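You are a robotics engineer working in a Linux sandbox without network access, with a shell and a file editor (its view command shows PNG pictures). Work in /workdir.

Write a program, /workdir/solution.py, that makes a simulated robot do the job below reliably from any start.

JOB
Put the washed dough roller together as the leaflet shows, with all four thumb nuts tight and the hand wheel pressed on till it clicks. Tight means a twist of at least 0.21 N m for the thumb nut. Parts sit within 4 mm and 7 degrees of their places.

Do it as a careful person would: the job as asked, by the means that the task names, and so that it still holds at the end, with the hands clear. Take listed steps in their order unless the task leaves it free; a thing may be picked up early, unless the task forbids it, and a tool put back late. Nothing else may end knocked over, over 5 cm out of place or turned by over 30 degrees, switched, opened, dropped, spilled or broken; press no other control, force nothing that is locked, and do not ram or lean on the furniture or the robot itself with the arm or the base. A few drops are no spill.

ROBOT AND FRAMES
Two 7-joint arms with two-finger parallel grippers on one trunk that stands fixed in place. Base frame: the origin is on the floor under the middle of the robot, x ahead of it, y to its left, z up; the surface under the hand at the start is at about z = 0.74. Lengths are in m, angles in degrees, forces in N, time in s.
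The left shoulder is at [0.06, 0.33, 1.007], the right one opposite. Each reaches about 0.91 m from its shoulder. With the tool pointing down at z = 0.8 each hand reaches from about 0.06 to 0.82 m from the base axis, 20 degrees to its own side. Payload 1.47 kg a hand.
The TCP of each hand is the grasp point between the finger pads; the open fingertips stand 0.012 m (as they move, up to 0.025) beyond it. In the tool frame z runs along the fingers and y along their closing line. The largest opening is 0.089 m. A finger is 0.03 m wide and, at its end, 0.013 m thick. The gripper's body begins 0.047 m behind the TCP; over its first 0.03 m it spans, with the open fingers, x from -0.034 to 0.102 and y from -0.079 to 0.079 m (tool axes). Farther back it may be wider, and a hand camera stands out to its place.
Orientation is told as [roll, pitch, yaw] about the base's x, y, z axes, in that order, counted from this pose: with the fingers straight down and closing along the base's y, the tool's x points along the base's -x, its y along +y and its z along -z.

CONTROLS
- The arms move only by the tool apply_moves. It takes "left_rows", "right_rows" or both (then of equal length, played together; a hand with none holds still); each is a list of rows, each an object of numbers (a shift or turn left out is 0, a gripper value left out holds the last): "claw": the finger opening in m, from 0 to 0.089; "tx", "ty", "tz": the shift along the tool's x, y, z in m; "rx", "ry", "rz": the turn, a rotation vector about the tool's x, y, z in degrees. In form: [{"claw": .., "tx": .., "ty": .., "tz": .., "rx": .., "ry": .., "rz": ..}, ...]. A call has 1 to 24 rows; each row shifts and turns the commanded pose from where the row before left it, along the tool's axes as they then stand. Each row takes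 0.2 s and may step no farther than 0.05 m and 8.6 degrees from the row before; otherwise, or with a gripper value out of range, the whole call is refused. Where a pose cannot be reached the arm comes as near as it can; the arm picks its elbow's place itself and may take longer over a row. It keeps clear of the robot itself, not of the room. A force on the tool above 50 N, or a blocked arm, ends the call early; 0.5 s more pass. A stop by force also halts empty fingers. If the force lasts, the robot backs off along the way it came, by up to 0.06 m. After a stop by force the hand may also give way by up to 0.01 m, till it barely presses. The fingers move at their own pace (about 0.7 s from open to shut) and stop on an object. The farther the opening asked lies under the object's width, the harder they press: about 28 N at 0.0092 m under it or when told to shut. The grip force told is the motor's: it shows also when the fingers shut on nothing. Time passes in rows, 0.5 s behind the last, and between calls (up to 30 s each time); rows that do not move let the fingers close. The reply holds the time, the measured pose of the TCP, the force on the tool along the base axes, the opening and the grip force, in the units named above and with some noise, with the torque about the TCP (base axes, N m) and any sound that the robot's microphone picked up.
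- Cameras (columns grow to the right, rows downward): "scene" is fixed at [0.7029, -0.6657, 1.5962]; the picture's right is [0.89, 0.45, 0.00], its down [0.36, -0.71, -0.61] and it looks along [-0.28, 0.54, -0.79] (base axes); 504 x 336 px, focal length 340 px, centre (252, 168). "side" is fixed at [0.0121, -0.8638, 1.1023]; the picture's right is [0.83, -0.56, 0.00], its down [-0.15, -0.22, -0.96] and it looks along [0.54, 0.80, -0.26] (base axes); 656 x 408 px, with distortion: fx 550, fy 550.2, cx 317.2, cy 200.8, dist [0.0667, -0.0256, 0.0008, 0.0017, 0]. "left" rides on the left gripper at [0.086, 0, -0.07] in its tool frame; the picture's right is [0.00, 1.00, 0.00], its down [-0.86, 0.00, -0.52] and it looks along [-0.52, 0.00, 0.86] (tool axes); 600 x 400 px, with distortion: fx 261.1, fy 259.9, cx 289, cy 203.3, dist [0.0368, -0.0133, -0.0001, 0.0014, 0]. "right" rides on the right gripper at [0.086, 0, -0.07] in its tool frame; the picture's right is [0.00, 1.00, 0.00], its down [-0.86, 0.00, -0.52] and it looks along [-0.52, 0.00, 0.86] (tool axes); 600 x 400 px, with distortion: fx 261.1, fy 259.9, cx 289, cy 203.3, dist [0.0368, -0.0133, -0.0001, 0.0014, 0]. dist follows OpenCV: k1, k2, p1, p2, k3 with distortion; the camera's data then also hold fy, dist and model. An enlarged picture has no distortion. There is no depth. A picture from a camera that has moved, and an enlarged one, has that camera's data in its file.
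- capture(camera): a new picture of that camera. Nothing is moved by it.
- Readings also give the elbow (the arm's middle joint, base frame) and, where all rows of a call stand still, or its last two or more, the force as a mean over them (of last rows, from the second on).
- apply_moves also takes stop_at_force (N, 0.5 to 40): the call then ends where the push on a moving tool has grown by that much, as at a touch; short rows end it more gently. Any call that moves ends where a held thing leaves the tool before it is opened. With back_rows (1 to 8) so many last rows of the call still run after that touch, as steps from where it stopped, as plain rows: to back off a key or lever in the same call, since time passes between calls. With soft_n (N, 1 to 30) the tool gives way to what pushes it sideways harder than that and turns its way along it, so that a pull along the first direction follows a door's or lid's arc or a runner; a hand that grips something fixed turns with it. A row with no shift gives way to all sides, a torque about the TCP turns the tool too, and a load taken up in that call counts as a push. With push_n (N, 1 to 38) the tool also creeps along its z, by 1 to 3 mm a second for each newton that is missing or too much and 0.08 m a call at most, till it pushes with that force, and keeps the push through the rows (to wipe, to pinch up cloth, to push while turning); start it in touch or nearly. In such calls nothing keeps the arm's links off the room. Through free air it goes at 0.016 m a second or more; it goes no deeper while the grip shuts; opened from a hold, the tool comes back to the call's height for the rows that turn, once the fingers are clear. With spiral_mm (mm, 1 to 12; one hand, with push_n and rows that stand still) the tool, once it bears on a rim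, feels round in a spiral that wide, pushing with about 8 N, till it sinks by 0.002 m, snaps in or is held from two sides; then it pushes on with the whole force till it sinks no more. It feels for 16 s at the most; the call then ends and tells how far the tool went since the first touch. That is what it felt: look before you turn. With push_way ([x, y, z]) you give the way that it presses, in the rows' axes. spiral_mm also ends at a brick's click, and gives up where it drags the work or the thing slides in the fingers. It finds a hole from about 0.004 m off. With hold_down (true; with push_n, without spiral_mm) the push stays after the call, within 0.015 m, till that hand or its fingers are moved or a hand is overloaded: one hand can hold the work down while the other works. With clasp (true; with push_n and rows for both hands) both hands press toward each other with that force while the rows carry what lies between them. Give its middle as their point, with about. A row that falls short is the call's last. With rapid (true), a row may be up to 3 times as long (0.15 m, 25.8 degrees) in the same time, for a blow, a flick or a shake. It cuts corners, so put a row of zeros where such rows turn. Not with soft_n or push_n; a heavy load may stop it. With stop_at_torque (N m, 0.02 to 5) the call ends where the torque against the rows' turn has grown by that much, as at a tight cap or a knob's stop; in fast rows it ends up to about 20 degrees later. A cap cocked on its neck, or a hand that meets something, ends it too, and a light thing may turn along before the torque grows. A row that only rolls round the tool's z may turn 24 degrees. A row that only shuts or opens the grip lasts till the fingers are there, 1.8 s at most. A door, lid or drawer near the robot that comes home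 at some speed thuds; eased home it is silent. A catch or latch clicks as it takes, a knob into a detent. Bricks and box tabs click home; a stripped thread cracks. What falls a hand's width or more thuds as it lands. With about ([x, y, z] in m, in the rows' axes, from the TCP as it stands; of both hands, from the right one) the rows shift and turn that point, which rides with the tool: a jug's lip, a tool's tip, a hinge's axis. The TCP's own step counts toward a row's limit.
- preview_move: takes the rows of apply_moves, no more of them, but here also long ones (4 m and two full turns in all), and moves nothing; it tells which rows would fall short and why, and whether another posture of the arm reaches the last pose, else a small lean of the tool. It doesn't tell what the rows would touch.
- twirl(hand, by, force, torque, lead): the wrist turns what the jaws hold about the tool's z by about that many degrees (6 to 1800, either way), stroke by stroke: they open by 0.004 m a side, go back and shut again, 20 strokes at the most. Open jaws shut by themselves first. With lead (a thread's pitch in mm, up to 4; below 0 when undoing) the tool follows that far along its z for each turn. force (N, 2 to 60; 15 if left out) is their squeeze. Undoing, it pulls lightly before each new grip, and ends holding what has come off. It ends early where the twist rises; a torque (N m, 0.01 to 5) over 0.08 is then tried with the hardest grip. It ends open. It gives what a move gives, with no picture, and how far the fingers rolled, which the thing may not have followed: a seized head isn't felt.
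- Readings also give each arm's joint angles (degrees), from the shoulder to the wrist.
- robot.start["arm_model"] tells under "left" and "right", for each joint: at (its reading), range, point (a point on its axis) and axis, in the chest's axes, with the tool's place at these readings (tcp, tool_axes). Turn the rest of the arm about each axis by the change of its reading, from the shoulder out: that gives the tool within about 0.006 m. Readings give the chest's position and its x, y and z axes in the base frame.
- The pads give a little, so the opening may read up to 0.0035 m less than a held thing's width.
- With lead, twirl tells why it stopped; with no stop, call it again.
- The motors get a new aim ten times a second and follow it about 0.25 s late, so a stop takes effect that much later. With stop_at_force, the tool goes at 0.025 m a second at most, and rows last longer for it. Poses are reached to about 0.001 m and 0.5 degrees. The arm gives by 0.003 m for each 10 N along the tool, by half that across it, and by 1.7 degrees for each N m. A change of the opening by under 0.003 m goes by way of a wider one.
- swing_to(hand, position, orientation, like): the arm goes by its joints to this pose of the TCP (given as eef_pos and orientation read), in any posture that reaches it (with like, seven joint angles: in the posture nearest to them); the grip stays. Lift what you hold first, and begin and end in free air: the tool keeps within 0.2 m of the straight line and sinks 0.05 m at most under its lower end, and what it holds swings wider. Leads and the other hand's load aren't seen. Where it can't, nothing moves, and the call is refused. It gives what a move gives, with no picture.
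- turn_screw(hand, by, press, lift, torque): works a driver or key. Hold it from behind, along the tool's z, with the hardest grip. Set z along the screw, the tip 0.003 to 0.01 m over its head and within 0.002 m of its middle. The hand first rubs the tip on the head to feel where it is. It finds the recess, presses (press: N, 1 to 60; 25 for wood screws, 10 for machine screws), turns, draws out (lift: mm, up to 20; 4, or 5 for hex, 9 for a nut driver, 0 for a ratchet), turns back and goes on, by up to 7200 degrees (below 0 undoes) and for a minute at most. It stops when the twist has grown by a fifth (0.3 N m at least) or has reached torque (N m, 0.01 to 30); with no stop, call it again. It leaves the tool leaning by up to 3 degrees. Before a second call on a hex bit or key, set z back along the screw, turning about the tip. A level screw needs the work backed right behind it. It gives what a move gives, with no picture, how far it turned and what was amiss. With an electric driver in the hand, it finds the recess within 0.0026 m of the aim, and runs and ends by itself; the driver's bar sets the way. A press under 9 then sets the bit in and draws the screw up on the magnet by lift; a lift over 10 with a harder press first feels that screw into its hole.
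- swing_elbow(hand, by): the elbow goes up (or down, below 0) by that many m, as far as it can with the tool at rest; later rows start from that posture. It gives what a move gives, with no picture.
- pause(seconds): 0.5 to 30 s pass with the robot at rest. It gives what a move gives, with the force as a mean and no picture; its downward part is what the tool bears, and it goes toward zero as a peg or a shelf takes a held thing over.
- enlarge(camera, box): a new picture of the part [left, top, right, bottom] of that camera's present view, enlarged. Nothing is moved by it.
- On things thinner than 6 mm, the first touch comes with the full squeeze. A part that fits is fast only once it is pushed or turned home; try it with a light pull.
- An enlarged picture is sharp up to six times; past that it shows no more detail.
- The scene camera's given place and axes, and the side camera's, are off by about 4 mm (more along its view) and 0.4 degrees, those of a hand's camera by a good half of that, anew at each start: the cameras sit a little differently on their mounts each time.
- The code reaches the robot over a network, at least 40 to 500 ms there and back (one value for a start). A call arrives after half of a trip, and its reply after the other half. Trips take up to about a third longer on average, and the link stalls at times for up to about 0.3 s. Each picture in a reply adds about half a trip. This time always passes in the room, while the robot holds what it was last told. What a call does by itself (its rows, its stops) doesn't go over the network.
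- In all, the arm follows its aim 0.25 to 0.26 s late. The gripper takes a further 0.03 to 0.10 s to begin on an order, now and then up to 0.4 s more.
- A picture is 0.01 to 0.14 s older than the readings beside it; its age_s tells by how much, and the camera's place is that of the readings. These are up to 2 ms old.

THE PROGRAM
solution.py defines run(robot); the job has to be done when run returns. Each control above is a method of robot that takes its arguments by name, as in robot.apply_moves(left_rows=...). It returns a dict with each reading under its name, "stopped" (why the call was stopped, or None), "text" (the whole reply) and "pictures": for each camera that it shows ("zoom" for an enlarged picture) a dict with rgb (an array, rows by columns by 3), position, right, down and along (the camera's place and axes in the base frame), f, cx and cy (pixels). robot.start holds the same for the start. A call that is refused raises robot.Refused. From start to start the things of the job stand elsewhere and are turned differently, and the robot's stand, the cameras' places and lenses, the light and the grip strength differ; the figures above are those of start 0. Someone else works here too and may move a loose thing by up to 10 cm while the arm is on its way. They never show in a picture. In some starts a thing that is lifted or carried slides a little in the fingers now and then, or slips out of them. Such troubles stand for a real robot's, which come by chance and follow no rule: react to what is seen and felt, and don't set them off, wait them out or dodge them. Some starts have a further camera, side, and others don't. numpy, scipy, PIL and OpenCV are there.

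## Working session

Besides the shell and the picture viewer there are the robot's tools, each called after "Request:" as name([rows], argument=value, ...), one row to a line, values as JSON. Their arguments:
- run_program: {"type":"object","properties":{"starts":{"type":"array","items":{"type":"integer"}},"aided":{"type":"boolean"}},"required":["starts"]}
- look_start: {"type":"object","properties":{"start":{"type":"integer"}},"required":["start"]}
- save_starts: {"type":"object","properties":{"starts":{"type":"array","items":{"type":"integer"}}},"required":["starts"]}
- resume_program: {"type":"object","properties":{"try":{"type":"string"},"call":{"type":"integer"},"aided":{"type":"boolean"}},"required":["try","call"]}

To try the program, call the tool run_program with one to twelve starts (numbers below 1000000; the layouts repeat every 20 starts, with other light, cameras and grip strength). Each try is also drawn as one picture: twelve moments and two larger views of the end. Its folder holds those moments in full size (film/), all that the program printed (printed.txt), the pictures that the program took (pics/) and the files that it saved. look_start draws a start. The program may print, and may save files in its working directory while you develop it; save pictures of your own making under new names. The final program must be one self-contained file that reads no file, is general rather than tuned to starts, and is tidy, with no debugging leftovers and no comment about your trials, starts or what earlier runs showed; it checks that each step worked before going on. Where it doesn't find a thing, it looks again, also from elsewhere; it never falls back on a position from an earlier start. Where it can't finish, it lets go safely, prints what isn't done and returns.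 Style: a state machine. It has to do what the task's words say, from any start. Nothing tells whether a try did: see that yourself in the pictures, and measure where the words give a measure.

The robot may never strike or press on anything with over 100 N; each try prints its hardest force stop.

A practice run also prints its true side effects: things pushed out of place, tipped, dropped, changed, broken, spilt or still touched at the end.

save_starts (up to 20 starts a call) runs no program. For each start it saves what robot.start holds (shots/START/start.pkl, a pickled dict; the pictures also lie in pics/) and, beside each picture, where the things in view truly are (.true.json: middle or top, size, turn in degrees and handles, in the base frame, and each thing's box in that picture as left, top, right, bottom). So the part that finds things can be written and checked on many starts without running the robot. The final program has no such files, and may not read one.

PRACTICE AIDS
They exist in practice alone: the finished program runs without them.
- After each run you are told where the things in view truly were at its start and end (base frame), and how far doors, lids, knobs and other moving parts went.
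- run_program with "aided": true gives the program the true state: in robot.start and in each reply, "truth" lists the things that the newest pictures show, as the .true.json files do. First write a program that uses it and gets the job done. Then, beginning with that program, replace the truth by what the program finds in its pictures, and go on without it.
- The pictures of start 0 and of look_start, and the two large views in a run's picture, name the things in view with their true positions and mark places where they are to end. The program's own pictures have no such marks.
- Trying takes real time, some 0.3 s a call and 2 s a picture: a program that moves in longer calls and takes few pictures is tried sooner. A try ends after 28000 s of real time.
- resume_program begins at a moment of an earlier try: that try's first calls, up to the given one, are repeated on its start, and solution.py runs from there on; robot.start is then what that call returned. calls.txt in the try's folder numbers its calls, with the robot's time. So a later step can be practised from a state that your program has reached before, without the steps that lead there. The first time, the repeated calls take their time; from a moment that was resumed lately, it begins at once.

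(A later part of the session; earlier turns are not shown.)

```bash
cd /workdir; cat src/00_head.py src/50_job.py
```

```text
"""Assembles the dough roller with two arms, guided by the hand cameras and by touch."""
import collections
import contextlib
import enum
import functools
import itertools
from dataclasses import dataclass

import cv2
import numpy as np
from scipy import ndimage
from scipy.spatial import ConvexHull
from scipy.spatial.transform import Rotation

X, Y, Z = np.eye(3)
SIGNS = (-1, 1)


# ------------------------------------------------------------------ poses (4 x 4 matrices)

def pose(place=(0, 0, 0), axes=None):
    result = np.eye(4)
    result[:3, 3] = place
    if axes is not None:
        result[:3, :3] = axes
    return result


def shift(x=0.0, y=0.0, z=0.0):
    return pose((x, y, z))


def rotation(vector):
    return cv2.Rodrigues(np.asarray(vector, float))[0]


def turn(axis, degrees):
    return pose(axes=rotation(axis * np.radians(degrees)))


def rotation_vector(axes):
    return Rotation.from_matrix(axes).as_rotvec()


def inverse(at):
    return pose(-at[:3, :3].T @ at[:3, 3], at[:3, :3].T)


def carry(at, points):
    return np.asarray(points) @ at[:3, :3].T + at[:3, 3]


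def moved(at, by):
    return pose(by) @ at


def at_height(at, height):
    return moved(at, (height - at[2, 3]) * Z)


def nudge(at, twist):
    """The pose shifted by twist[:3] and turned about its own origin by twist[3:], in base axes."""
    return pose(at[:3, 3] + twist[:3], rotation(twist[3:]) @ at[:3, :3])


def twist_between(start, end):
    return np.r_[end[:3, 3] - start[:3, 3], rotation_vector(end[:3, :3] @ start[:3, :3].T)]


def apart(first, second):
    """Distance in m and angle in degrees between two poses."""
    twist = twist_between(first, second)
    return np.linalg.norm(twist[:3]), np.degrees(np.linalg.norm(twist[3:]))


def heading(at):
    return np.degrees(np.arctan2(at[1, 0], at[0, 0]))


def unit(vector):
    return vector / np.maximum(np.linalg.norm(vector, axis=-1, keepdims=True), 1e-12)


def turns(axis, step):
    return [turn(axis, degrees) for degrees in range(0, 360, step)]


def products(first, second):
    return [one @ other for one in first for other in second]


def wrapped(degrees):
    return (degrees + 180) % 360 - 180


POINTING_DOWN = turn(Y, 180)


def tool_pose(place, orientation):
    axes = Rotation.from_euler("xyz", orientation, degrees=True).as_matrix()
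    return pose(place, axes) @ POINTING_DOWN


def orientation_of(tool):
    return Rotation.from_matrix((tool @ POINTING_DOWN)[:3, :3]).as_euler("xyz", degrees=True).tolist()


def upright_tool(place, yaw, lean=(0, 0, 0)):
    return pose(place, rotation(lean)) @ turn(Z, yaw) @ POINTING_DOWN


def lean_and_yaw(tool):
    """Splits a tool's orientation into a lean from the vertical (a rotation vector) and a yaw in degrees."""
    axis = np.array([tool[1, 2], -tool[0, 2], 0.0])
    lean = unit(axis) * np.arctan2(np.linalg.norm(axis), -tool[2, 2])
    return lean, heading(rotation(-lean) @ -tool[:3, :3])


# ------------------------------------------------------------------ the job

class State(enum.Enum):
    """Each state is carried out by the method of Assembly that bears its name."""
    SURVEY = "find the base and the parts"
    CHOOSE = "choose the next part and look at it closely"
    PLAN = "choose the hand, the grip and the seat"
    CLEAR = "move a neighbour out of the part's way"
    PICK = "take the part"
    CARRY = "bring it before its seat"
    INSERT = "slide it in"
    TIGHTEN = "run a nut down and tighten it"
    PRESS = "press the wheel on"
    RELEASE = "let go"
    CHECK = "see that the part sits right"
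    SET_DOWN = "put the part on the table"
    RECOVER = "get clear after trouble"
    FINISH = "take the hands away"
    END = "return"


# Rounds of survey views for the left arm: the point looked at (x, and y from the base), yaw, tilt.
# The right arm's are their mirror images.
SURVEYS = [
    [((0.50, 0.32), 90, -10), ((0.52, 0.28), 190, -10), ((0.50, 0.0), 270, 0), ((0.47, 0.0), 150, 5), ((0.58, 0.0), 30, 15)],
    [((0.62, 0.36), 80, 8), ((0.42, 0.38), 150, -8), ((0.40, 0.12), 240, -5), ((0.56, 0.02), 200, -5), ((0.66, 0.14), 50, 12)],
    [((0.44, 0.44), 100, 0), ((0.64, 0.30), 200, -12), ((0.62, 0.18), 285, 10), ((0.42, -0.05), 220, 5), ((0.48, 0.12), 60, -5)],
]
# Where, in mm from the aim, one try after the other feels for a part's way in.
PROBES = [(0, 0)] * 3 + [(1.5, 0), (-1.5, 0), (0, 1.5), (0, -1.5), (2, 2), (-2, -2), (2, -2), (-2, 2)]
MOST_TROUBLES = 10  # for one part; setting it down to change the grip counts as one
STROKE, NUT_TORQUE = 300, 0.30
WHEEL_HOME_PUSH, MOST_WHEEL_PUSH = 4, 17


class Assembly:
    """The state machine that works through the leaflet."""

    def __init__(self, robot):
        self.robot, self.scene = robot, Scene()
        self.arms = [Arm(robot, side) for side in ("left", "right")]
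        self.arm, self.todo = self.arms[0], list(LEAFLET)
        self.part = self.plan_made = self.grip = self.goal = self.aim = None
        self.close_views, self.surveys, self.troubles = [], 0, 0
        self.left_at = None  # how far short of its seat the part was left, while that is still to be checked
        self.fast = False

    def run(self):
        state = State.SURVEY
        while state is not State.END:
            try:
                state = getattr(self, state.name.lower())()
            except (Trouble, self.robot.Refused) as trouble:
                print(f"Trouble in trying to {state.value}: {trouble}")
                state = self.after_trouble(state, trouble)
        for name, count in collections.Counter(step.kind.name for step in self.todo).items():
            print(f"Not done: {count} x {name}")
        if not self.todo:
            print("The dough roller is put together.")

    def after_trouble(self, state, trouble):
        self.troubles += 1
        if state is State.FINISH or self.troubles > MOST_TROUBLES + 3:
            return State.END
        if isinstance(trouble, Dropped):
            self.part.at, self.grip = self.arm.now @ inverse(self.grip.at), None
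            offset = self.part.at[:3, 3] - self.goal.at[:3, 3]
            if self.goal.step and np.linalg.norm(np.cross(offset, self.out())) < 0.03:
                self.left_at = min(offset @ self.out(), self.goal.step.entry)
        if isinstance(trouble, Dropped) or state in (State.PICK, State.CHECK):
            self.scene.mishap = self.part
        if self.left_at is not None:
            self.grip = None
        return State.SET_DOWN if self.grip and state is not State.SET_DOWN else State.RECOVER

    # -------------------------------------------------------------- moves and looks that the states share

    def home(self, arm):
        middle = self.scene.base.at[1, 3] if self.scene.base else 0.0
        place = pose((0.24, min(middle + 0.45, 0.5) if arm.sign > 0 else -0.5, 1.08))
        return upright_tool(place[:3, 3], arm.bearing(place) + 180 + np.clip(arm.roll, -60, 60))

    def work_with(self, arm):
        """Takes the other hand out of this one's way."""
        for other in self.arms:
            if other is not arm and apart(other.now, self.home(other))[0] > 0.12:
                self.cross(other, self.home(other))
        self.arm = arm

    def travel(self, arm, goal, claw=None):
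        self.work_with(arm)
        self.cross(arm, goal, claw)

    def cross(self, arm, goal, claw=None):
        """Takes the hand up, across and down to the goal; on the way the fingers go to the opening `claw`."""
        raised, over = self.scene.relief().route(arm, goal, self.moving_points(arm, claw))
        stopped = raised is not arm.now and arm.move(*arm.line(arm.now, raised))
        self.check_hold()
        stopped = stopped or arm.swing(over)
        self.check_hold()
        if over is not goal:
            stopped = stopped or arm.move(*arm.line(arm.now, goal), claw=claw)
            self.check_hold()
        if stopped or (np.array(apart(arm.now, goal)) > (0.012, 5)).any():
            arm.shunned.append(goal)
            raise Trouble(f"the {arm.side} hand did not get there ({stopped or 'out of reach'})")
        if claw and abs(arm.width - claw) > 0.0012:
            arm.fingers(claw)

    def moving_points(self, arm, claw=None):
        """Points, in the tool frame, all over the hand and what it holds."""
        load = [carry(inverse(self.grip.at), self.part.kind.shape.points)] if self.grip else []
        return np.vstack([*hand_skin(hand_at(arm.width), hand_at(claw or arm.width)), *load])[::2]

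    def check_hold(self):
        if self.grip and self.arm.width < self.grip.width - 0.0045:
            raise Dropped(f"the {self.part.kind.name} has left the fingers")

    def look_at(self, thing, count, avoid=()):
        """Close views of a thing, by the hand at work unless the other one is much nearer."""
        views = []
        for arm in sorted(self.arms, key=lambda arm: np.linalg.norm(thing.middle - arm.shoulder) - 0.15 * (arm is self.arm)):
            for tool in vantages(arm, thing, self.scene, count - len(views), [*avoid, *views]):
                with contextlib.suppress(Trouble):
                    self.travel(arm, tool)
                    views.append(arm.camera.take(thing.surroundings(0.025)))
        if not views:
            raise Trouble(f"there is no good look at the {thing.kind.name}")
        return views

    def out(self):
        return self.scene.base.at[:3, :3] @ self.goal.step.out if self.goal.step else Z

    def short_of(self, tool):
        return (self.arm.now[:3, 3] - tool[:3, 3]) @ self.out()

    # -------------------------------------------------------------- finding

    def look_round(self, middle):
        """The next round of survey views."""
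        outlooks, self.surveys, views = SURVEYS[self.surveys % len(SURVEYS)], self.surveys + 1, []
        for arm in sorted(self.arms, key=lambda arm: arm is not self.arm):
            for (x, y), yaw, tilt in outlooks:
                tool = arm.pulled_in(looking_at(np.array([x, middle + arm.sign * y, TABLE]), arm.sign * yaw, 0.40, tilt))
                if has_room(arm, tool, self.scene.relief()):
                    with contextlib.suppress(Trouble):
                        self.travel(arm, tool, claw=WIDEST)
                        views.append(arm.camera.take())
        return views

    def survey(self):
        scene, first = self.scene, [arm.camera.first for arm in self.arms]
        views = [] if self.surveys else first
        for _ in range(2):
            views = views + self.look_round(scene.base.at[1, 3] if scene.base else red_middle(first))
            scene.read(views, collections.Counter(step.kind for step in self.todo))
            if len(scene.loose) == len(self.todo) and all(thing.exact or thing.kind.patch for thing in scene.loose):
                break
        scene.loose.sort(key=lambda thing: np.linalg.norm(thing.middle - scene.base.middle))
        if not scene.fitted:
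            self.choose_wheel_side()
        return State.CHOOSE

    def choose_wheel_side(self):
        """The base is the same both ways round: the wheel goes to the end where it is easier to press on."""
        scene, costs = self.scene, []
        wheels = [thing for thing in scene.loose if thing.kind is WHEEL] or [scene.base]
        nearest = min(self.arms, key=lambda arm: np.linalg.norm(wheels[0].middle - arm.shoulder))
        scene.fitted = LEAFLET[:-1]
        planner = Planner(self.arms, scene, Thing(WHEEL, UPRIGHT))
        scene.fitted = []
        for same in BASE.symmetries:
            seat = seat_of(LEAFLET[-1], Thing(BASE, scene.base.at @ same))
            costs.append(min(grip.cost + planner.stance(arm, seat, grip, RELEASE_ROOM).cost + 5 * (arm is not nearest)
                             for grip in WHEEL.grips for arm in self.arms))
        scene.base.at = scene.base.at @ BASE.symmetries[np.argmin(costs)]

    def inspect(self, thing):
        """Finds out how a part lies; returns the close views of it, or none if it is not there."""
        self.scene.blanks.append(thing.middle)
        views = self.look_at(thing, 2)
        found = self.scene.orient(thing, views)
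        if found.support < 0.42 or found.weakest < 0.2:
            return []
        self.scene.blanks.pop()
        thing.at, thing.exact = found.at, True
        return views

    def choose(self):
        if not self.todo or self.troubles > MOST_TROUBLES:
            return State.FINISH
        kind = self.todo[0].kind
        self.part = next((thing for thing in self.scene.loose if thing.kind is kind), None)
        if not self.part:
            raise Trouble(f"no {kind.name} is to be seen")
        for other in self.scene.neighbours(self.part):
            if not other.exact:
                self.inspect(other)
        unsure = kind.patch or self.troubles or not self.part.exact
        self.close_views = self.inspect(self.part) if unsure else []
        if unsure and not self.close_views:
            raise Trouble(f"the {kind.name} is not where it was seen")
        return State.PLAN

    def adopt_plan(self, seats):
        """Takes on the best plan that the robot confirms, if there is one; with no seats, one for a lay-by."""
        for _ in range(8):
            planner = Planner(self.arms, self.scene, self.part)
            plan = planner.plan(on_table(self.part.at), seats or planner.lay_bys(), seats and self.left_at is None)
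            if not plan.arm:
                break
            take, put = plan.pick.tool, planner.stance(plan.arm, plan.goal, plan.grip, RELEASE_ROOM).tool
            self.work_with(plan.arm)
            if plan.arm.can_reach(take, put):
                self.plan_made, self.goal = plan, plan.goal
                return True
            plan.arm.shunned.append(put if plan.arm.can_reach(take) else take)
        return False

    def plan(self):
        steps = [step for step in self.todo if step.kind is self.part.kind] if self.left_at is None else [self.goal.step]
        if self.adopt_plan([seat_of(step, self.scene.base) for step in steps]):
            return State.PICK
        if self.left_at is not None:
            raise Trouble(f"there is no way to take the {self.part.kind.name} again")
        return State.CLEAR

    def clear(self):
        name, self.close_views = self.part.kind.name, []
        for self.part in self.scene.neighbours(self.part):
            if self.part.exact and self.adopt_plan([]):
                return State.PICK
        raise Trouble(f"there is no way to bring the {name} to its seat")

    # -------------------------------------------------------------- handling

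    def pick(self):
        plan, part, scene = self.plan_made, self.part, self.scene
        arm, grip, shape = plan.arm, plan.grip, part.kind.shape
        back = way_off(plan.pick.tool)
        self.travel(arm, moved(plan.pick.tool, 0.055 * back), claw=plan.pick.opening)
        view, others, lever = arm.camera.take(), scene.bodies(part), part.at[:3, 3] - part.middle
        loose = freedom(0.0012, 3, lever=lever) if self.close_views else freedom((0.002, 0.002, 0.0005), (0.3, 0.3, 1.5), lever=lever)
< truncated lines 362-371 >
...something on their way to the {part.kind.name}")
        if not stopped:
            arm.settle(tool, 0.001)
        off = (inverse(tool) @ arm.now)[:3, 3] * (1, 0, 1)
        arm.fingers(0)
        if abs(arm.width - grip.width) > 0.004:
            arm.fingers(plan.pick.opening)
            raise Trouble(f"the fingers did not close on the {part.kind.name} as they should")
        self.grip = Grip(inverse(part.at) @ tool @ pose(off), grip.width)
        scene.loose.remove(part)
        if self.left_at is not None:
            self.take_aim(staying=True)
            return State.PRESS if part.kind is WHEEL else State.INSERT
        aside = Relief(scene.fitted_bodies(scene.base.at)).way_out(shape, part.at)
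        if aside.any():
            arm.move(moved(arm.now, 0.002 * Z), moved(arm.now, 0.002 * Z + aside), step=0.004, stop_at_force=8)
        arm.move(moved(arm.now, 0.025 * Z), step=0.007)
        self.check_hold()
        return State.CARRY if self.goal.step else State.SET_DOWN

    def take_aim(self, staying=False):
        """Works out how the hand must stand at the goal, with the part as it now lies in the fingers."""
        if self.goal.step:
            self.goal = seat_of(self.goal.step, self.scene.base)
        planner = Planner(self.arms, self.scene, self.part, held=True, staying=staying)
        self.aim = planner.stance(self.arm, self.goal, self.grip, RELEASE_ROOM)
        if self.aim.tool is None:
            raise Trouble(f"the {self.part.kind.name} cannot be brought home in this grip")

    def measure(self):
        """One look shows how the part lies in the fingers, and that the base has stayed where it was."""
        view, shape, base = self.arm.camera.take(), self.part.kind.shape, self.scene.base
        start = view.tool @ inverse(self.grip.at)
        lever, across = start[:3, 3] - carry(view.tool, 0.015 * Z), view.tool[:3, 1]
        crosswise = unit(np.cross(across, carry(start, self.part.kind.core) - view.eye[:3, 3]))
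        axes = np.array([crosswise, across, np.cross(crosswise, across)]).T
        narrow = freedom((0.001, 0.0002, 0.0004), (0.2, 1, 0.2), axes, lever)
        wide = freedom((0.007, 0.0003, 0.005), (0.5, 10, 0.5), axes, lever)
        held = steady_or_shifted(shape, start, [view], [], narrow, wide)
        pads = view.tool @ shift(z=0.015)
        far_off = best_of(fit(shape, pads @ shift(x) @ turn(Y, degrees) @ inverse(pads) @ start, [view], [], wide)
                          for x in (-0.03, -0.015, 0, 0.015, 0.03) for degrees in (-40, -20, 0, 20, 40))
        if far_off.support > max(0.55, 1.2 * held.support + 0.03):
            held = far_off
        if held.support < 0.3:
            raise Trouble(f"it is not clear how the {self.part.kind.name} lies in the fingers")
        self.grip = Grip(inverse(held.at) @ view.tool, self.grip.width)
        found = steady_or_shifted(BASE.shape, base.at, [view], self.scene.bodies()[1:] + [(shape, held.at)],
                                  freedom((0.0003, 0.0003, 0.0001), (0, 0, 0.1)), Scene.BASE_FREEDOM)
        if found.count > 30 and found.support < 0.15:
            raise Trouble("the base is no longer where it was")
        if found.support > 0.5 and (np.array(apart(found.at, base.at)) > (0.0015, 1)).any():
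            base.at = found.at

    def carry(self):
        """Keeps the part low for as long as the way is free, so that it has no long fall if it slips."""
        self.take_aim()
        low = self.scene.relief().last_low(self.arm, self.aim.tool, self.moving_points(self.arm))
        if np.linalg.norm((low - self.arm.now)[:2, 3]) > 0.05 and self.arm.strain(low) < np.inf:
            self.travel(self.arm, low)
        for _ in range(3):
            self.travel(self.arm, moved(self.aim.tool, self.goal.waiting))
            self.measure()
            self.take_aim(staying=True)
            if (np.array(apart(self.arm.now, moved(self.aim.tool, self.goal.waiting))) < (0.006, 4)).all():
                return State.INSERT
        raise Trouble(f"the {self.part.kind.name} keeps shifting in the fingers")

    def push(self, seat, force):
        """Moves in toward the seat till the force grows by that much; slowly where a touch is to be expected."""
        step, depths = self.goal.step, [self.short_of(seat)]
        end = step.short - 0.004 * step.out[2]
        while depths[-1] > end:
            near = min(abs(depths[-1] - step.entry), abs(depths[-1] - step.short)) < 0.012
            depths.append(max(depths[-1] - (0.002 if near else 0.008), end))
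        self.arm.move(*(moved(seat, depth * self.out()) for depth in depths[1:] or [end]), stop_at_force=force)
        self.check_hold()

    def insert(self):
        arm, step, out = self.arm, self.goal.step, self.out()
        across, arm.heard, self.fast = self.scene.base.at[:3, 1], "", False
        for first, second in PROBES:
            seat = moved(self.aim.tool, 0.001 * (first * across + second * np.cross(out, across)))
            mouth = moved(seat, (step.entry + 0.004) * out)
            stopped = arm.move(moved(seat, self.goal.waiting) if self.short_of(mouth) > 0.02 else mouth, mouth,
                               step=0.01, stop_at_force=5)
            self.check_hold()
            if stopped:
                raise Trouble(f"the {step.kind.name} met something on the way to its seat")
            self.left_at = None
            arm.settle(mouth, along=out)
            self.push(seat, 5)
            if self.short_of(seat) < max(step.entry - 0.008, step.short + 0.003) and self.work_in(seat):
                self.left_at = step.short
                return {NUT: State.TIGHTEN, WHEEL: State.PRESS}.get(step.kind, State.RELEASE)
            if not self.draw_out(seat, np.clip(arm.force @ out, 0, 25) + 12):
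                return State.RELEASE
            if step.kind is WHEEL:  # low down, the machine hides it from the camera
                arm.move(moved(arm.now, self.goal.waiting[2] * Z), step=0.02)
                self.check_hold()
            self.measure()
            self.take_aim(staying=True)
        raise Trouble(f"the {step.kind.name} does not go in")

    def work_in(self, seat):
        """Eases a part that has begun to go in but binds, giving way to what pushes it sideways."""
        arm, out = self.arm, self.out()
        for force in (7, 10, 13, 16):
            if self.short_of(seat) < self.goal.step.short + 0.0025:
                return True
            sideways = arm.force - (arm.force @ out) * out
            seat = moved(seat, np.clip(0.0003 * sideways, -0.001, 0.001))
            arm.move(moved(seat, (self.short_of(seat) + 0.003) * out))
            self.push(seat, force)
        return self.short_of(seat) < self.goal.step.short + 0.0025

    def tighten(self):
        """Runs the nut down stroke by stroke, with the hand upright over the rod, then twists it tight."""
        arm, seat = self.arm, self.goal.at
        down = (seat @ NUT.grips[0].at)[:3, 3]

        def centred():
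            return upright_tool(down + self.left_at * Z, lean_and_yaw(arm.now)[1])

        if not self.grip or (np.array(apart(arm.now, centred())) > (0.0025, 2.5)).any():
            if self.grip:
                self.let_go()
            arm = min(self.arms, key=lambda arm: np.linalg.norm(down - arm.shoulder) - 0.1 * (arm is self.arm))
            start = upright_tool(down + self.left_at * Z, arm.bearing(seat) + 180 + 130)
            self.travel(arm, moved(start, 0.04 * Z), claw=0.044)
            if arm.move(start, step=0.01, stop_at_force=5):
                raise Trouble("the fingers met something on their way to the nut")
            arm.settle(start, 0.001)
        self.grip = None
        for _ in range(14):
            degrees = max(arm.roll + STROKE / 2, 10)
            count = int(degrees / 24) + 1
            sink = min(THREAD_PITCH * degrees / 360, self.left_at)
            stopped = arm.play([{"claw": 0.025}] + [{"rz": degrees / count, "tz": sink / count}] * count, stop_at_torque=0.12)
            if arm.width < 0.026:
                raise Trouble("the nut is not on its rod")
            if stopped:
                arm.read(self.robot.twirl(hand=arm.side, by=360, force=15, torque=NUT_TORQUE, lead=1000 * THREAD_PITCH))
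                self.fast = "torque" in (arm.reply["stopped"] or "")
                if self.fast:
                    return State.RELEASE
            self.left_at -= sink
            degrees = STROKE / 2 - arm.roll
            count = int(abs(degrees) / 24) + 1
            arm.play([{"claw": 0.038}] + [{"rz": -degrees / count}] * count)
            arm.settle(centred(), 0.001)
        raise Trouble("the nut does not get tight")

    def press(self):
        """Pushes the wheel on, a millimetre at a time, till it has clicked and bears on its stop."""
        arm, out, free = self.arm, self.out(), self.arm.force
        push = 0.0
        while self.short_of(self.aim.tool) > -0.005 and push < (WHEEL_HOME_PUSH if clicked(arm) else MOST_WHEEL_PUSH):
            arm.play([dict(zip(("tx", "ty", "tz"), (-0.001 * out @ arm.now[:3, :3]).tolist()))] + [{"tx": 0.0}] * 2)
            self.check_hold()
            push = (arm.force - free) @ out
        self.fast = clicked(arm)
        if not self.fast and self.draw_out(self.aim.tool, max(push, 0) + 6):
            raise Trouble("the wheel did not click")
        return State.RELEASE

    def draw_out(self, seat, force):
        """Takes the part back out of its way in; where it sticks, it is to be left."""
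        depth, goal = self.short_of(seat), moved(seat, (self.goal.step.entry + 0.01) * self.out())
        loosened = moved(self.arm.now, 0.004 * self.out())
        stuck = self.arm.move(*self.arm.between(self.arm.now, loosened, 0.001), goal, step=0.005, stop_at_force=force)
        self.check_hold()
        self.left_at = depth if stuck else None
        return not stuck

    def let_go(self):
        """Opens the fingers just enough, and lifts the hand off."""
        arm, self.grip = self.arm, None
        if arm.width < self.aim.opening - 0.002:
            arm.fingers(self.aim.opening)
        off = moved(arm.now, 0.02 * way_off(arm.now))
        height = max(self.aim.tool[2, 3] + self.goal.waiting[2] - 0.01, off[2, 3] + 0.01)
        arm.move(*arm.between(arm.now, off, 0.005), at_height(off, height), step=0.03)

    def release(self):
        self.let_go()
        return State.CHECK

    def check(self):
        """Looks for the part in its seat, and failing that on the way into it."""
        step, scene, part, views = self.goal.step, self.scene, self.part, []
        seat, out = scene.base.at @ step.seat, self.out()
        part.at = moved(seat, max(self.left_at, 0) * out if not self.fast else 0 * Z)
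        loose = freedom((0.0015, 0.0015, 0.003), 2, seat[:3, :3], part.at[:3, 3] - part.middle)
        if part not in scene.loose:
            scene.loose.insert(0, part)
        for depths in ([0], np.arange(0, step.entry + 0.006, 0.005)):
            views += self.look_at(part, 2, views)
            found = best_of([steady_or_shifted(step.kind.shape, moved(seat, depth * out), views, scene.bodies(part),
                                               0.2 * loose, loose) for depth in depths])
            if step.kind is BAR and seen_through(BAR.shape, found.at, views, scene.fitted_bodies(scene.base.at)) > 0.3:
                found = Fit(seat)  # the top of a bare frame has the same outline
            seated = found.support > 0.3 and (np.array(apart(found.at, seat)) < (0.0035, 6)).all()
            if seated and (self.fast or step.kind not in (NUT, WHEEL)):
                return self.tick_off(step)
        if step.kind is NUT:
            found = either_way_up(NUT.shape, found, views, scene.bodies(part))
        part.at, self.left_at, self.close_views = found.at, max((found.at[:3, 3] - seat[:3, 3]) @ out, 0), views[-2:]
        self.troubles += 1
        if found.support < 0.42 or self.troubles > MOST_TROUBLES:
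            self.left_at = None
            scene.loose.remove(part)
            raise Trouble(f"the {step.kind.name} is not in its seat")
        if step.kind is NUT and part.at[2, 2] < 0:
            self.left_at = None
        elif step.kind is NUT and self.left_at < step.short + 0.003:
            scene.loose.remove(part)
            return State.TIGHTEN
        return State.PLAN

    def tick_off(self, step):
        self.scene.loose.remove(self.part)
        self.scene.fitted.append(step)
        self.todo.remove(step)
        self.troubles, self.left_at, self.fast = 0, None, False
        for arm in self.arms:
            arm.shunned = []
        return State.CHOOSE

    def set_down(self):
        """Puts the part on the planned lay-by; after trouble, back where it came from or on any lay-by."""
        arm, planned = self.arm, not self.goal.step
        if not planned:
            planner = Planner(self.arms, self.scene, self.part, held=True)
            spots = [on_table(self.part.at)] + planner.lay_bys()
            self.goal = min(spots, key=lambda spot: planner.stance(arm, spot, self.grip, RELEASE_ROOM).cost
                            + (spot is not spots[0]))
        self.take_aim()
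        self.travel(arm, moved(self.aim.tool, self.goal.waiting))
        if not arm.move(moved(self.aim.tool, 0.01 * Z), step=0.01, stop_at_force=3):
            arm.move(moved(self.aim.tool, -0.012 * Z), step=0.002, stop_at_force=3)
        self.check_hold()
        self.part.at = arm.now @ inverse(self.grip.at)
        self.scene.loose.insert(0, self.part)
        self.let_go()
        self.troubles += planned
        return State.CHOOSE if planned else State.RECOVER

    def recover(self):
        """Leaves the hands empty and raised, for a new look."""
        arm = self.arm
        if self.grip:
            arm.move(at_height(arm.now, TABLE), step=0.004, stop_at_force=3)
            arm.fingers(min(self.grip.width + 0.012, WIDEST))
            self.grip = None
        elif self.left_at is not None and arm.width < self.aim.opening - 0.002:
            arm.fingers(self.aim.opening)
        raised = at_height(arm.now, max(TABLE + 0.27, arm.now[2, 3] + 0.01))
        arm.move(*arm.line(arm.now, arm.pulled_in(raised)), step=0.02)
        if self.troubles > MOST_TROUBLES:
            return State.FINISH
        return State.SURVEY if self.left_at is None else State.CHECK

    def finish(self):
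        self.travel(self.arm, self.home(self.arm))
        return State.END


def clicked(arm):
    return "snap" in arm.heard or "click" in arm.heard


def red_middle(views):
    """About how far to the left the base's red plate lies."""
    chart = Chart(views, (0.2, -0.4), (0.8, 0.5), 0.005)
    red = cv2.blur(chart.colour(RED, TABLE + PLATE_TOP), (31, 31))
    return chart.places(np.unravel_index(red.argmax(), red.shape)[::-1])[1] if red.max() > 0.15 else 0.0


def run(robot):
    Assembly(robot).run()
```

```bash
cd /workdir; cat dev/lg.sh; cat dev/shim.py; for s in 262 264 269; do echo == $s; cat runs/031_start$s/printed.txt | head -20; ls runs/031_start$s; done
```

```text
#!/bin/bash
# lg.sh run from to : log lines between call numbers
awk -v a=$2 -v b=$3 '{n=substr($3,2)+0; if(n>=a&&n<=b) print}' /workdir/runs/$1/log.txt | sed -e 's/^ *\([0-9]*\)\.[0-9] *[0-9]* //' -e 's/  */ /g' -e "s/{'stop_at_force': \([0-9.]*\)}/sf\1/" -e "s/{'stop_at_torque': \([0-9.]*\)}/st\1/" -e 's/\[ /[/g' -e "s/0r {'hand'.*'like[^}]*}/swing/" -e 's/ T\[[^]]*\]//' -e 's/ e\[[^]]*\]//' -e 's/stopped in row.*was asked.*/STOP/' -e 's/; the commanded.*//' -e 's/ o\[\([^]]*\)\]/ o(\1)/' -e 's/ yaw [-0-9.]* tilt.*//' | sed -e "s/hardest press.*stops so far: [0-9]*//" | cut -c1-${W:-200}


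# ================= dev shim (logging only) =================
import pickle as _pk, time as _tm, sys as _sys, traceback as _tb, resource as _rs
np.set_printoptions(suppress=True, precision=1, linewidth=200)
_KINDS = (BASE, FRAME, STEEL_ROLLER, WOODEN_ROLLER, GAP_BLOCK, TOP_BLOCK, FEED_TABLE, BAR, NUT, WHEEL)
_S = dict(t=0.0, truth=[], n=0, t0=_tm.time(), job=None, pic=0, all={})
_log = open('log.txt', 'w'); _rec = open('rec.pkl', 'wb')
def _L(*a):
    print(f"{_S['t']:7.1f} {_tm.time()-_S['t0']:5.0f} #{_S['n']}", *a, file=_log, flush=True)
def _name(shape):
    for k in _KINDS:
        if k.shape is shape: return k.name
        if 'bulk' in k.__dict__ and k.bulk is shape: return 'bulk:' + k.name
def _vid(v):
    if not hasattr(v, 'vid'):
        v.vid = _S['pic'] = _S['pic'] + 1
        _pk.dump(('view', v.vid, dict(png=cv2.imencode('.jpg', v.rgb, [cv2.IMWRITE_JPEG_QUALITY, 98, cv2.IMWRITE_JPEG_SAMPLING_FACTOR, cv2.IMWRITE_JPEG_SAMPLING_FACTOR_444])[1].tobytes(), focal=v.focal, centre=v.centre, tool=v.tool, mount=v.camera.mount,
                 cast=v.camera.cast, side=v.camera.arm.side, opening=2 * abs(v.hand[0].solids[0].corners[:, 1]).min())), _rec)
    return v.vid
def _err(name, at):
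    k = [k for k in _KINDS if k.name == name][0]
    ts = [t for t in _S['truth'] if t['name'] == ('roller base' if k is BASE else name)]
    if not ts: return ''
    c = carry(at, k.shape.middle); t = min(ts, key=lambda t: np.linalg.norm(c - t['centre']))
    if np.linalg.norm(c - t['centre']) > .03: return 'err -'
    return f"err {1000*(c-t['centre'])} yaw {(heading(at)-t['yaw']+45)%90-45:.1f} tilt {np.degrees(np.arccos(np.clip(at[2,2],-1,1))):.1f}/{t['tilt']}"
class _Proxy:
    def __init__(s, r): s._r = r; s.Refused = r.Refused; s.start = r.start
    def __getattr__(s, name):
        f = getattr(s._r, name)
        def call(**kw):
            _S['n'] += 1
            try: r = f(**kw)
            except s.Refused as e:
                _L('   REFUSED', name, e, kw); raise
            _S['t'] = r.get('time_s', _S['t'])
            if r.get('truth') is not None and r.get('pictures'): _S['truth'] = r['truth']; _S['all'].update({(t['name'], tuple(np.round(t['centre'], 2))): t for t in r['truth']})
            h = 'left' if 'left_rows' in kw or kw.get('hand') == 'left' else 'right'
            if name == 'preview_move':
                if 'fall short' in r['text']: _L('   preview', r['text'][:300])
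            elif 'time_s' in r:
                rows = kw.get(h + '_rows', []); opts = {k: v for k, v in kw.items() if 'rows' not in k}
                extra = [l for l in r['text'].split('\n') if not l.startswith(('time_s', 'left_', 'right_', 'chest', 'left joints', 'right joints', 'truth'))]
                _L(f"     {h[0]} {len(rows)}r {opts or ''} p{np.array(r[h+'_eef_pos'])*1000} o{np.array(r[h+'_orientation'])} F{np.array(r.get(h+'_mean force', r[h+'_wrist_force']))} T{r[h+'_ft_torque']} w{r[h+'_width']*1000:.1f} e{np.array(r[h+'_elbow'])*100}", *extra, 'KEY heard' if r.get('heard') else '')
            if r.get('pictures') and name not in ('capture', 'enlarge'): _L('   (pictures in reply)', list(r['pictures']))
            return r
        return call
_fit = fit
def fit(shape, start, views, blockers, loose, wide=True):
    found = _fit(shape, start, views, blockers, loose, wide)
    who = _sys._getframe(1).f_code.co_name
    if who == "steady_or_shifted":
        who = "measure" if _sys._getframe(2).f_code.co_name == "measure" else "check"
    if who not in ('take_on', 'orient', 'find_large', 'calibrate', '<genexpr>', 'find_astray', 'take_on'):
        ids = [_vid(v) for v in views]
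        _pk.dump(('fit', who, _S['n'], _name(shape), start, ids, [(_name(s), a) for s, a in blockers], loose, wide, (found.at, found.support, found.count), _S['truth']), _rec); _rec.flush()
        tw = twist_between(start, found.at)
        _L(f"  fit {who} {_name(shape)} v{ids if len(ids)<5 else len(ids)} sup {found.support:.2f} n {found.count} d{1000*(carry(found.at,shape.middle)-carry(start,shape.middle))} r{np.degrees(tw[3:])}", _err(_name(shape), found.at))
    return found
_orient = Scene.orient
def _o(self, thing, views):
    t0 = _tm.process_time(); found = _orient(self, thing, views); ids = [_vid(v) for v in views]
    _pk.dump(('orient', _S['n'], thing.kind.name, thing.at, thing.exact, ids, [(_name(s), a) for s, a in self.bodies(thing)], (found.at, found.support, found.count), _S['truth']), _rec); _rec.flush()
    _L(f"  orient {thing.kind.name} v{ids} sup {found.support:.2f}/{found.weakest:.2f} n {found.count} d{1000*(carry(found.at,thing.kind.core)-thing.middle)} z{found.at[2,:3]*10}", _err(thing.kind.name, found.at), f'{_tm.process_time()-t0:.1f}s')
    return found
Scene.orient = _o
_read = Scene.read
def _r(self, views, wanted, *more):
    _pk.dump(('survey', _S['n'], [_vid(v) for v in views], {k.name: n for k, n in wanted.items()}, self.base and self.base.at, [LEAFLET.index(s) for s in self.fitted]), _rec); _rec.flush()
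    _read(self, views, wanted, *more)
    _pk.dump(('loose', [(t.kind.name, t.at, t.exact) for t in self.loose], list(_S['all'].values())), _rec); _S['all'] = {}
    _pk.dump(('ground', cv2.imencode('.png', self.ground.heights.view(np.uint16))[1].tobytes(), self.front), _rec)
    _L('  scene', [(t.kind.name, (t.middle * 1000).round().astype(int).tolist()) for t in [self.base] + self.loose], 'front', self.front)
Scene.read = _r
def _wrap(name):
    f = getattr(Assembly, name)
    def g(self):
        _L(name.upper(), self.part and self.part.kind.name); t0 = _tm.process_time()
        try: r = f(self)
        except Exception as e:
            _L('TROUBLE', name, repr(e)); raise
        if name == 'plan':
            p = self.plan_made
            _L(f"  plan {p.arm.side} cost {p.cost:.1f} grip p{p.grip.at[:3,3]*1000} z{p.grip.at[:3,2]} w{p.grip.width} open {p.pick.opening:.3f} pick {p.pick.cost:.1f} goal {p.goal.step.seat[:3,3]*1000 if p.goal.step else ('RELAY', p.goal.at[:3,3]*1000)} {_tm.process_time()-t0:.1f}s")
        if name == 'choose' and globals().get('STOP_AFTER', 99) <= len(self.scene.fitted): return State.FINISH
        return r
    setattr(Assembly, name, g)
for _s in State:
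    if _s is not State.END: _wrap(_s.name.lower())
def run(robot):
    try: Assembly(_Proxy(robot)).run()
    except Exception:
        _L(_tb.format_exc()); print(_tb.format_exc()[-900:])
    print(f"sim {_S['t']:.0f} s, real {_tm.time()-_S['t0']:.0f} s, cpu {_tm.process_time():.0f} s, {_S['n']} calls, {_rs.getrusage(0).ru_maxrss//1000} MB")
    _log.close(); _rec.close()
== 262
Trouble in trying to move a neighbour out of the part's way: there is no way to bring the thumb nut to its seat
The dough roller is put together.
sim 1180 s, real 1968 s, cpu 69 s, 592 calls, 247 MB
calls.txt
film
film.png
log.txt
pics
printed.txt
rec.pkl
solution.py
== 264
Trouble in trying to take the part: the fingers did not close on the gap block as they should
Trouble in trying to bring it before its seat: the gap block cannot be brought home in this grip
The dough roller is put together.
sim 1282 s, real 2082 s, cpu 82 s, 653 calls, 260 MB
calls.txt
film
film.png
log.txt
pics
printed.txt
rec.pkl
solution.py
== 269
Trouble in trying to take the part: the fingers met something on their way to the top block
Trouble in trying to bring it before its seat: the thumb nut has left the fingers
Trouble in trying to see that the part sits right: the thumb nut is not in its seat
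The dough roller is put together.
sim 1596 s, real 2409 s, cpu 74 s, 690 calls, 260 MB
calls.txt
film
film.png
log.txt
pics
printed.txt
rec.pkl
solution.py
```

```bash
cd /workdir; sed -n 238,262p src/50_job.py; cat src/45_plan.py
```

```text
    def pick(self):
        plan, part, scene = self.plan_made, self.part, self.scene
        arm, grip, shape = plan.arm, plan.grip, part.kind.shape
        back = way_off(plan.pick.tool)
        self.travel(arm, moved(plan.pick.tool, 0.055 * back), claw=plan.pick.opening)
        view, others, lever = arm.camera.take(), scene.bodies(part), part.at[:3, 3] - part.middle
        loose = freedom(0.0012, 3, lever=lever) if self.close_views else freedom((0.002, 0.002, 0.0005), (0.3, 0.3, 1.5), lever=lever)
        found = fit(shape, part.at, [view, *self.close_views], others, loose)
        if fit(shape, found.at, [view], others, 0.4 * loose, wide=False).support < 0.2:
            raise Trouble(f"the {part.kind.name} is no longer there")
        tool, part.at = found.at @ inverse(part.at) @ plan.pick.tool, found.at
        stopped = arm.move(moved(tool, 0.05 * back), moved(tool, 0.008 * back), step=0.01, stop_at_force=5)
        stopped = stopped or arm.move(tool, step=0.0025, stop_at_force=5)
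        if stopped and apart(arm.now, tool)[0] > 0.005:
            arm.shunned.append(tool)
            scene.bumps.append(tool)
            raise Trouble(f"the fingers met something on their way to the {part.kind.name}")
        if not stopped:
            arm.settle(tool, 0.001)
        off = (inverse(tool) @ arm.now)[:3, 3] * (1, 0, 1)
        arm.fingers(0)
        if abs(arm.width - grip.width) > 0.004:
            arm.fingers(plan.pick.opening)
            raise Trouble(f"the fingers did not close on the {part.kind.name} as they should")


# ------------------------------------------------------------------ planning

PICK_ROOM, RELEASE_ROOM = (0.018, 0.011, 0.006), (0.009, 0.005)


@dataclass(eq=False)
class Spot:
    """A pose that a part is taken from or brought to, and where, from there, it waits on the way."""
    at: np.ndarray
    waiting: np.ndarray
    step: Step = None


@dataclass
class Stance:
    """How a hand stands at a spot, and how far its fingers open there."""
    cost: float = np.inf
    tool: np.ndarray = None
    opening: float = 0.0


@dataclass
class Plan:
    cost: float = np.inf
    arm: Arm = None
    grip: Grip = None
    pick: Stance = None
    goal: Spot = None


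def on_table(at):
    return Spot(at, 0.055 * Z)


def seat_of(step, base):
    """The step's spot; the part waits before its entry, and higher than the rods."""
    waiting = (step.entry + 0.008) * np.array(step.out, float)
    waiting[2] = ROD_TOP + 0.022 - carry(step.seat, step.kind.shape.corners)[:, 2].min()
    return Spot(base.at @ step.seat, base.at[:3, :3] @ waiting, step)


def way_off(tool):
    """The steepest way up that does not take a finger against what lies between them."""
    return unit(Z - tool[2, 1] * tool[:3, 1])


class Planner:
    """Chooses arm, grip and stances for one part.

    A part that is `held` already is allowed less room; a hand that is `staying` keeps to its present orientation.
    """

    def __init__(self, arms, scene, part, held=False, staying=False):
        self.arms, self.scene, self.kind, self.held, self.staying = arms, scene, part.kind, held, staying
        self.relief, self.stances = scene.relief(part), {}

    def stance(self, arm, spot, grip, rooms):
        key = arm, spot, grip, rooms
        if key not in self.stances:
            options, best = [], Stance()
            for same in self.kind.symmetries:
                tool = spot.at @ same @ grip.at
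                change = apart(tool, arm.now)[1] if self.staying else 0
                if tool[2, 2] < -0.47 and abs(tool[2, 1]) < 0.74 and change < 20:
                    cost = np.degrees(np.arccos(min(-tool[2, 2], 1))) / 40 + 3 * abs(tool[2, 1]) + change / 5
                    cost += 4 * sum(apart(tool, bump)[0] < 0.03 and abs(tool[:3, 1] @ bump[:3, 1]) > 0.85
                                    for bump in self.scene.bumps)
                    options.append((cost + max(arm.strain(tool), arm.strain(moved(tool, spot.waiting))), tool))
            for (cost, tool), (rank, room) in itertools.product(sorted(options, key=lambda o: o[0]), enumerate(rooms)):
                cost, opening = cost + 0.4 * rank, grip.width + room
                slant = round(np.degrees(np.arctan2(-tool[2, 0], -tool[2, 2])), -1)
                if cost < best.cost and grip.fouls(self.kind.shape, opening, slant):
                    cost += 3 if self.held else np.inf
                if cost < best.cost:
                    cost += self.relief.tightness(moved(tool, 0.003 * self.held * Z), grip.width, opening)
                    if abs(tool[2, 1]) > 0.3 and cost < best.cost:
                        cost += 2 + self.relief.tightness(moved(tool, 0.04 * way_off(tool)), grip.width, opening)
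                    best = Stance(cost, tool, opening) if cost < best.cost else best
            self.stances[key] = best
        return self.stances[key]

    def direct(self, origin, goals, grips=None):
        """The best way to bring the part to a goal in one grip; `goals` gives the cost that follows each."""
        best, least = Plan(), min(goals.values(), default=np.inf)
        for grip, arm in itertools.product(sorted(grips or self.kind.grips, key=lambda grip: grip.cost), self.arms):
            if grip.cost + least >= best.cost:
                break
            pick = self.stance(arm, origin, grip, PICK_ROOM)
            for goal, onward in goals.items():
                cost = grip.cost + pick.cost + onward
                if cost < best.cost and not (goal.step and grip.cost >= ROUGH):
                    cost += self.stance(arm, goal, grip, RELEASE_ROOM).cost
                    best = Plan(cost, arm, grip, pick, goal) if cost < best.cost else best
        return best

    def lay_bys(self):
        """Spots on open ground where the part can be set down; a roller would roll off them."""
        shape, spots = self.kind.shape, []
        for place in () if self.kind.rolls else self.scene.clearings(self.arms, np.linalg.norm(shape.half)):
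            for turned in products(turns(Z, 45), self.kind.rests):
                at = self.relief.rested(shape, moved(turned, np.r_[place, TABLE] - carry(turned, shape.middle)))
                points = carry(at, shape.points)
                level = abs(points[:, 2].min() - TABLE - self.relief.lift(np.r_[place, TABLE][None])) < 0.001
                new = all(max(apart(at @ same, spot.at)) > 0.05 for spot in spots[-24:] for same in self.kind.symmetries)
                if level and new and self.relief.lift(points, 0.009) < 0.001 and points[:, 0].min() > self.scene.front:
                    spots.append(on_table(at))
        return spots

    def plan(self, origin, goals, relays=True):
        """Straight to a goal if that goes well enough; else by way of lay-bys, to change the grip or the hand."""
        goals, spots = dict.fromkeys(goals, 0.0), []
        best = self.direct(origin, goals)
        for bearable in (9, 24, 45) if relays else ():
            if best.cost > bearable:
                spots = spots or self.lay_bys()
                goals = {**goals, **{spot: 3 + self.direct(spot, goals).cost for spot in spots}}
                best = self.direct(origin, goals)
        return best if best.arm else self.direct(origin, goals, self.kind.spare_grips)


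def has_room(arm, tool, relief):
    """Whether the arm can hold its hand there, well clear of everything."""
    return arm.strain(tool) < np.inf and relief.lift(carry(tool, hand_skin(hand_at(WIDEST))[1][::4]), 0.02) < -0.02


def vantages(arm, thing, scene, count, avoid=()):
    """Tool poses from which the hand camera has a good look at the thing, each from another side."""
    relief, blockers = scene.relief(), scene.bodies(thing)
    probes = carry(thing.at, thing.kind.shape.points[::len(thing.kind.shape.points) // 30])
    options = []
    for off, ahead, aside in itertools.product(range(-120, 121, 40), (25, 6), (-26, -13, 0, 13, 26)):
        tool = looking_at(thing.middle, arm.bearing(thing.at) + 180 + off, 0.29, 0, ahead, aside)
        if has_room(arm, tool, relief):
            eye = carry(tool, CAMERA_MOUNT[:3, 3])
            way = unit(thing.middle - eye)
            hidden = 1 - in_sight(eye, probes, blockers).mean()
            options.append((4 * hidden + 3 * (1 + way[2]) + 0.3 * arm.strain(tool), tool, way))
    chosen, ways, last = [], [unit(thing.middle - view.eye[:3, 3]) for view in avoid], arm.now
    for _ in range(count if options else 0):
        def cost(option):
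            angle = min([np.degrees(np.arccos(min(option[2] @ other, 1))) for other in ways] + [32])
            trip = np.linalg.norm(option[1][:3, 3] - last[:3, 3]) + abs(arm.roll_for(option[1]) - arm.roll_for(last)) / 250
            return option[0] + trip - angle / 12
        _, last, way = min(options, key=cost)
        chosen.append(last)
        ways.append(way)
    return chosen
```

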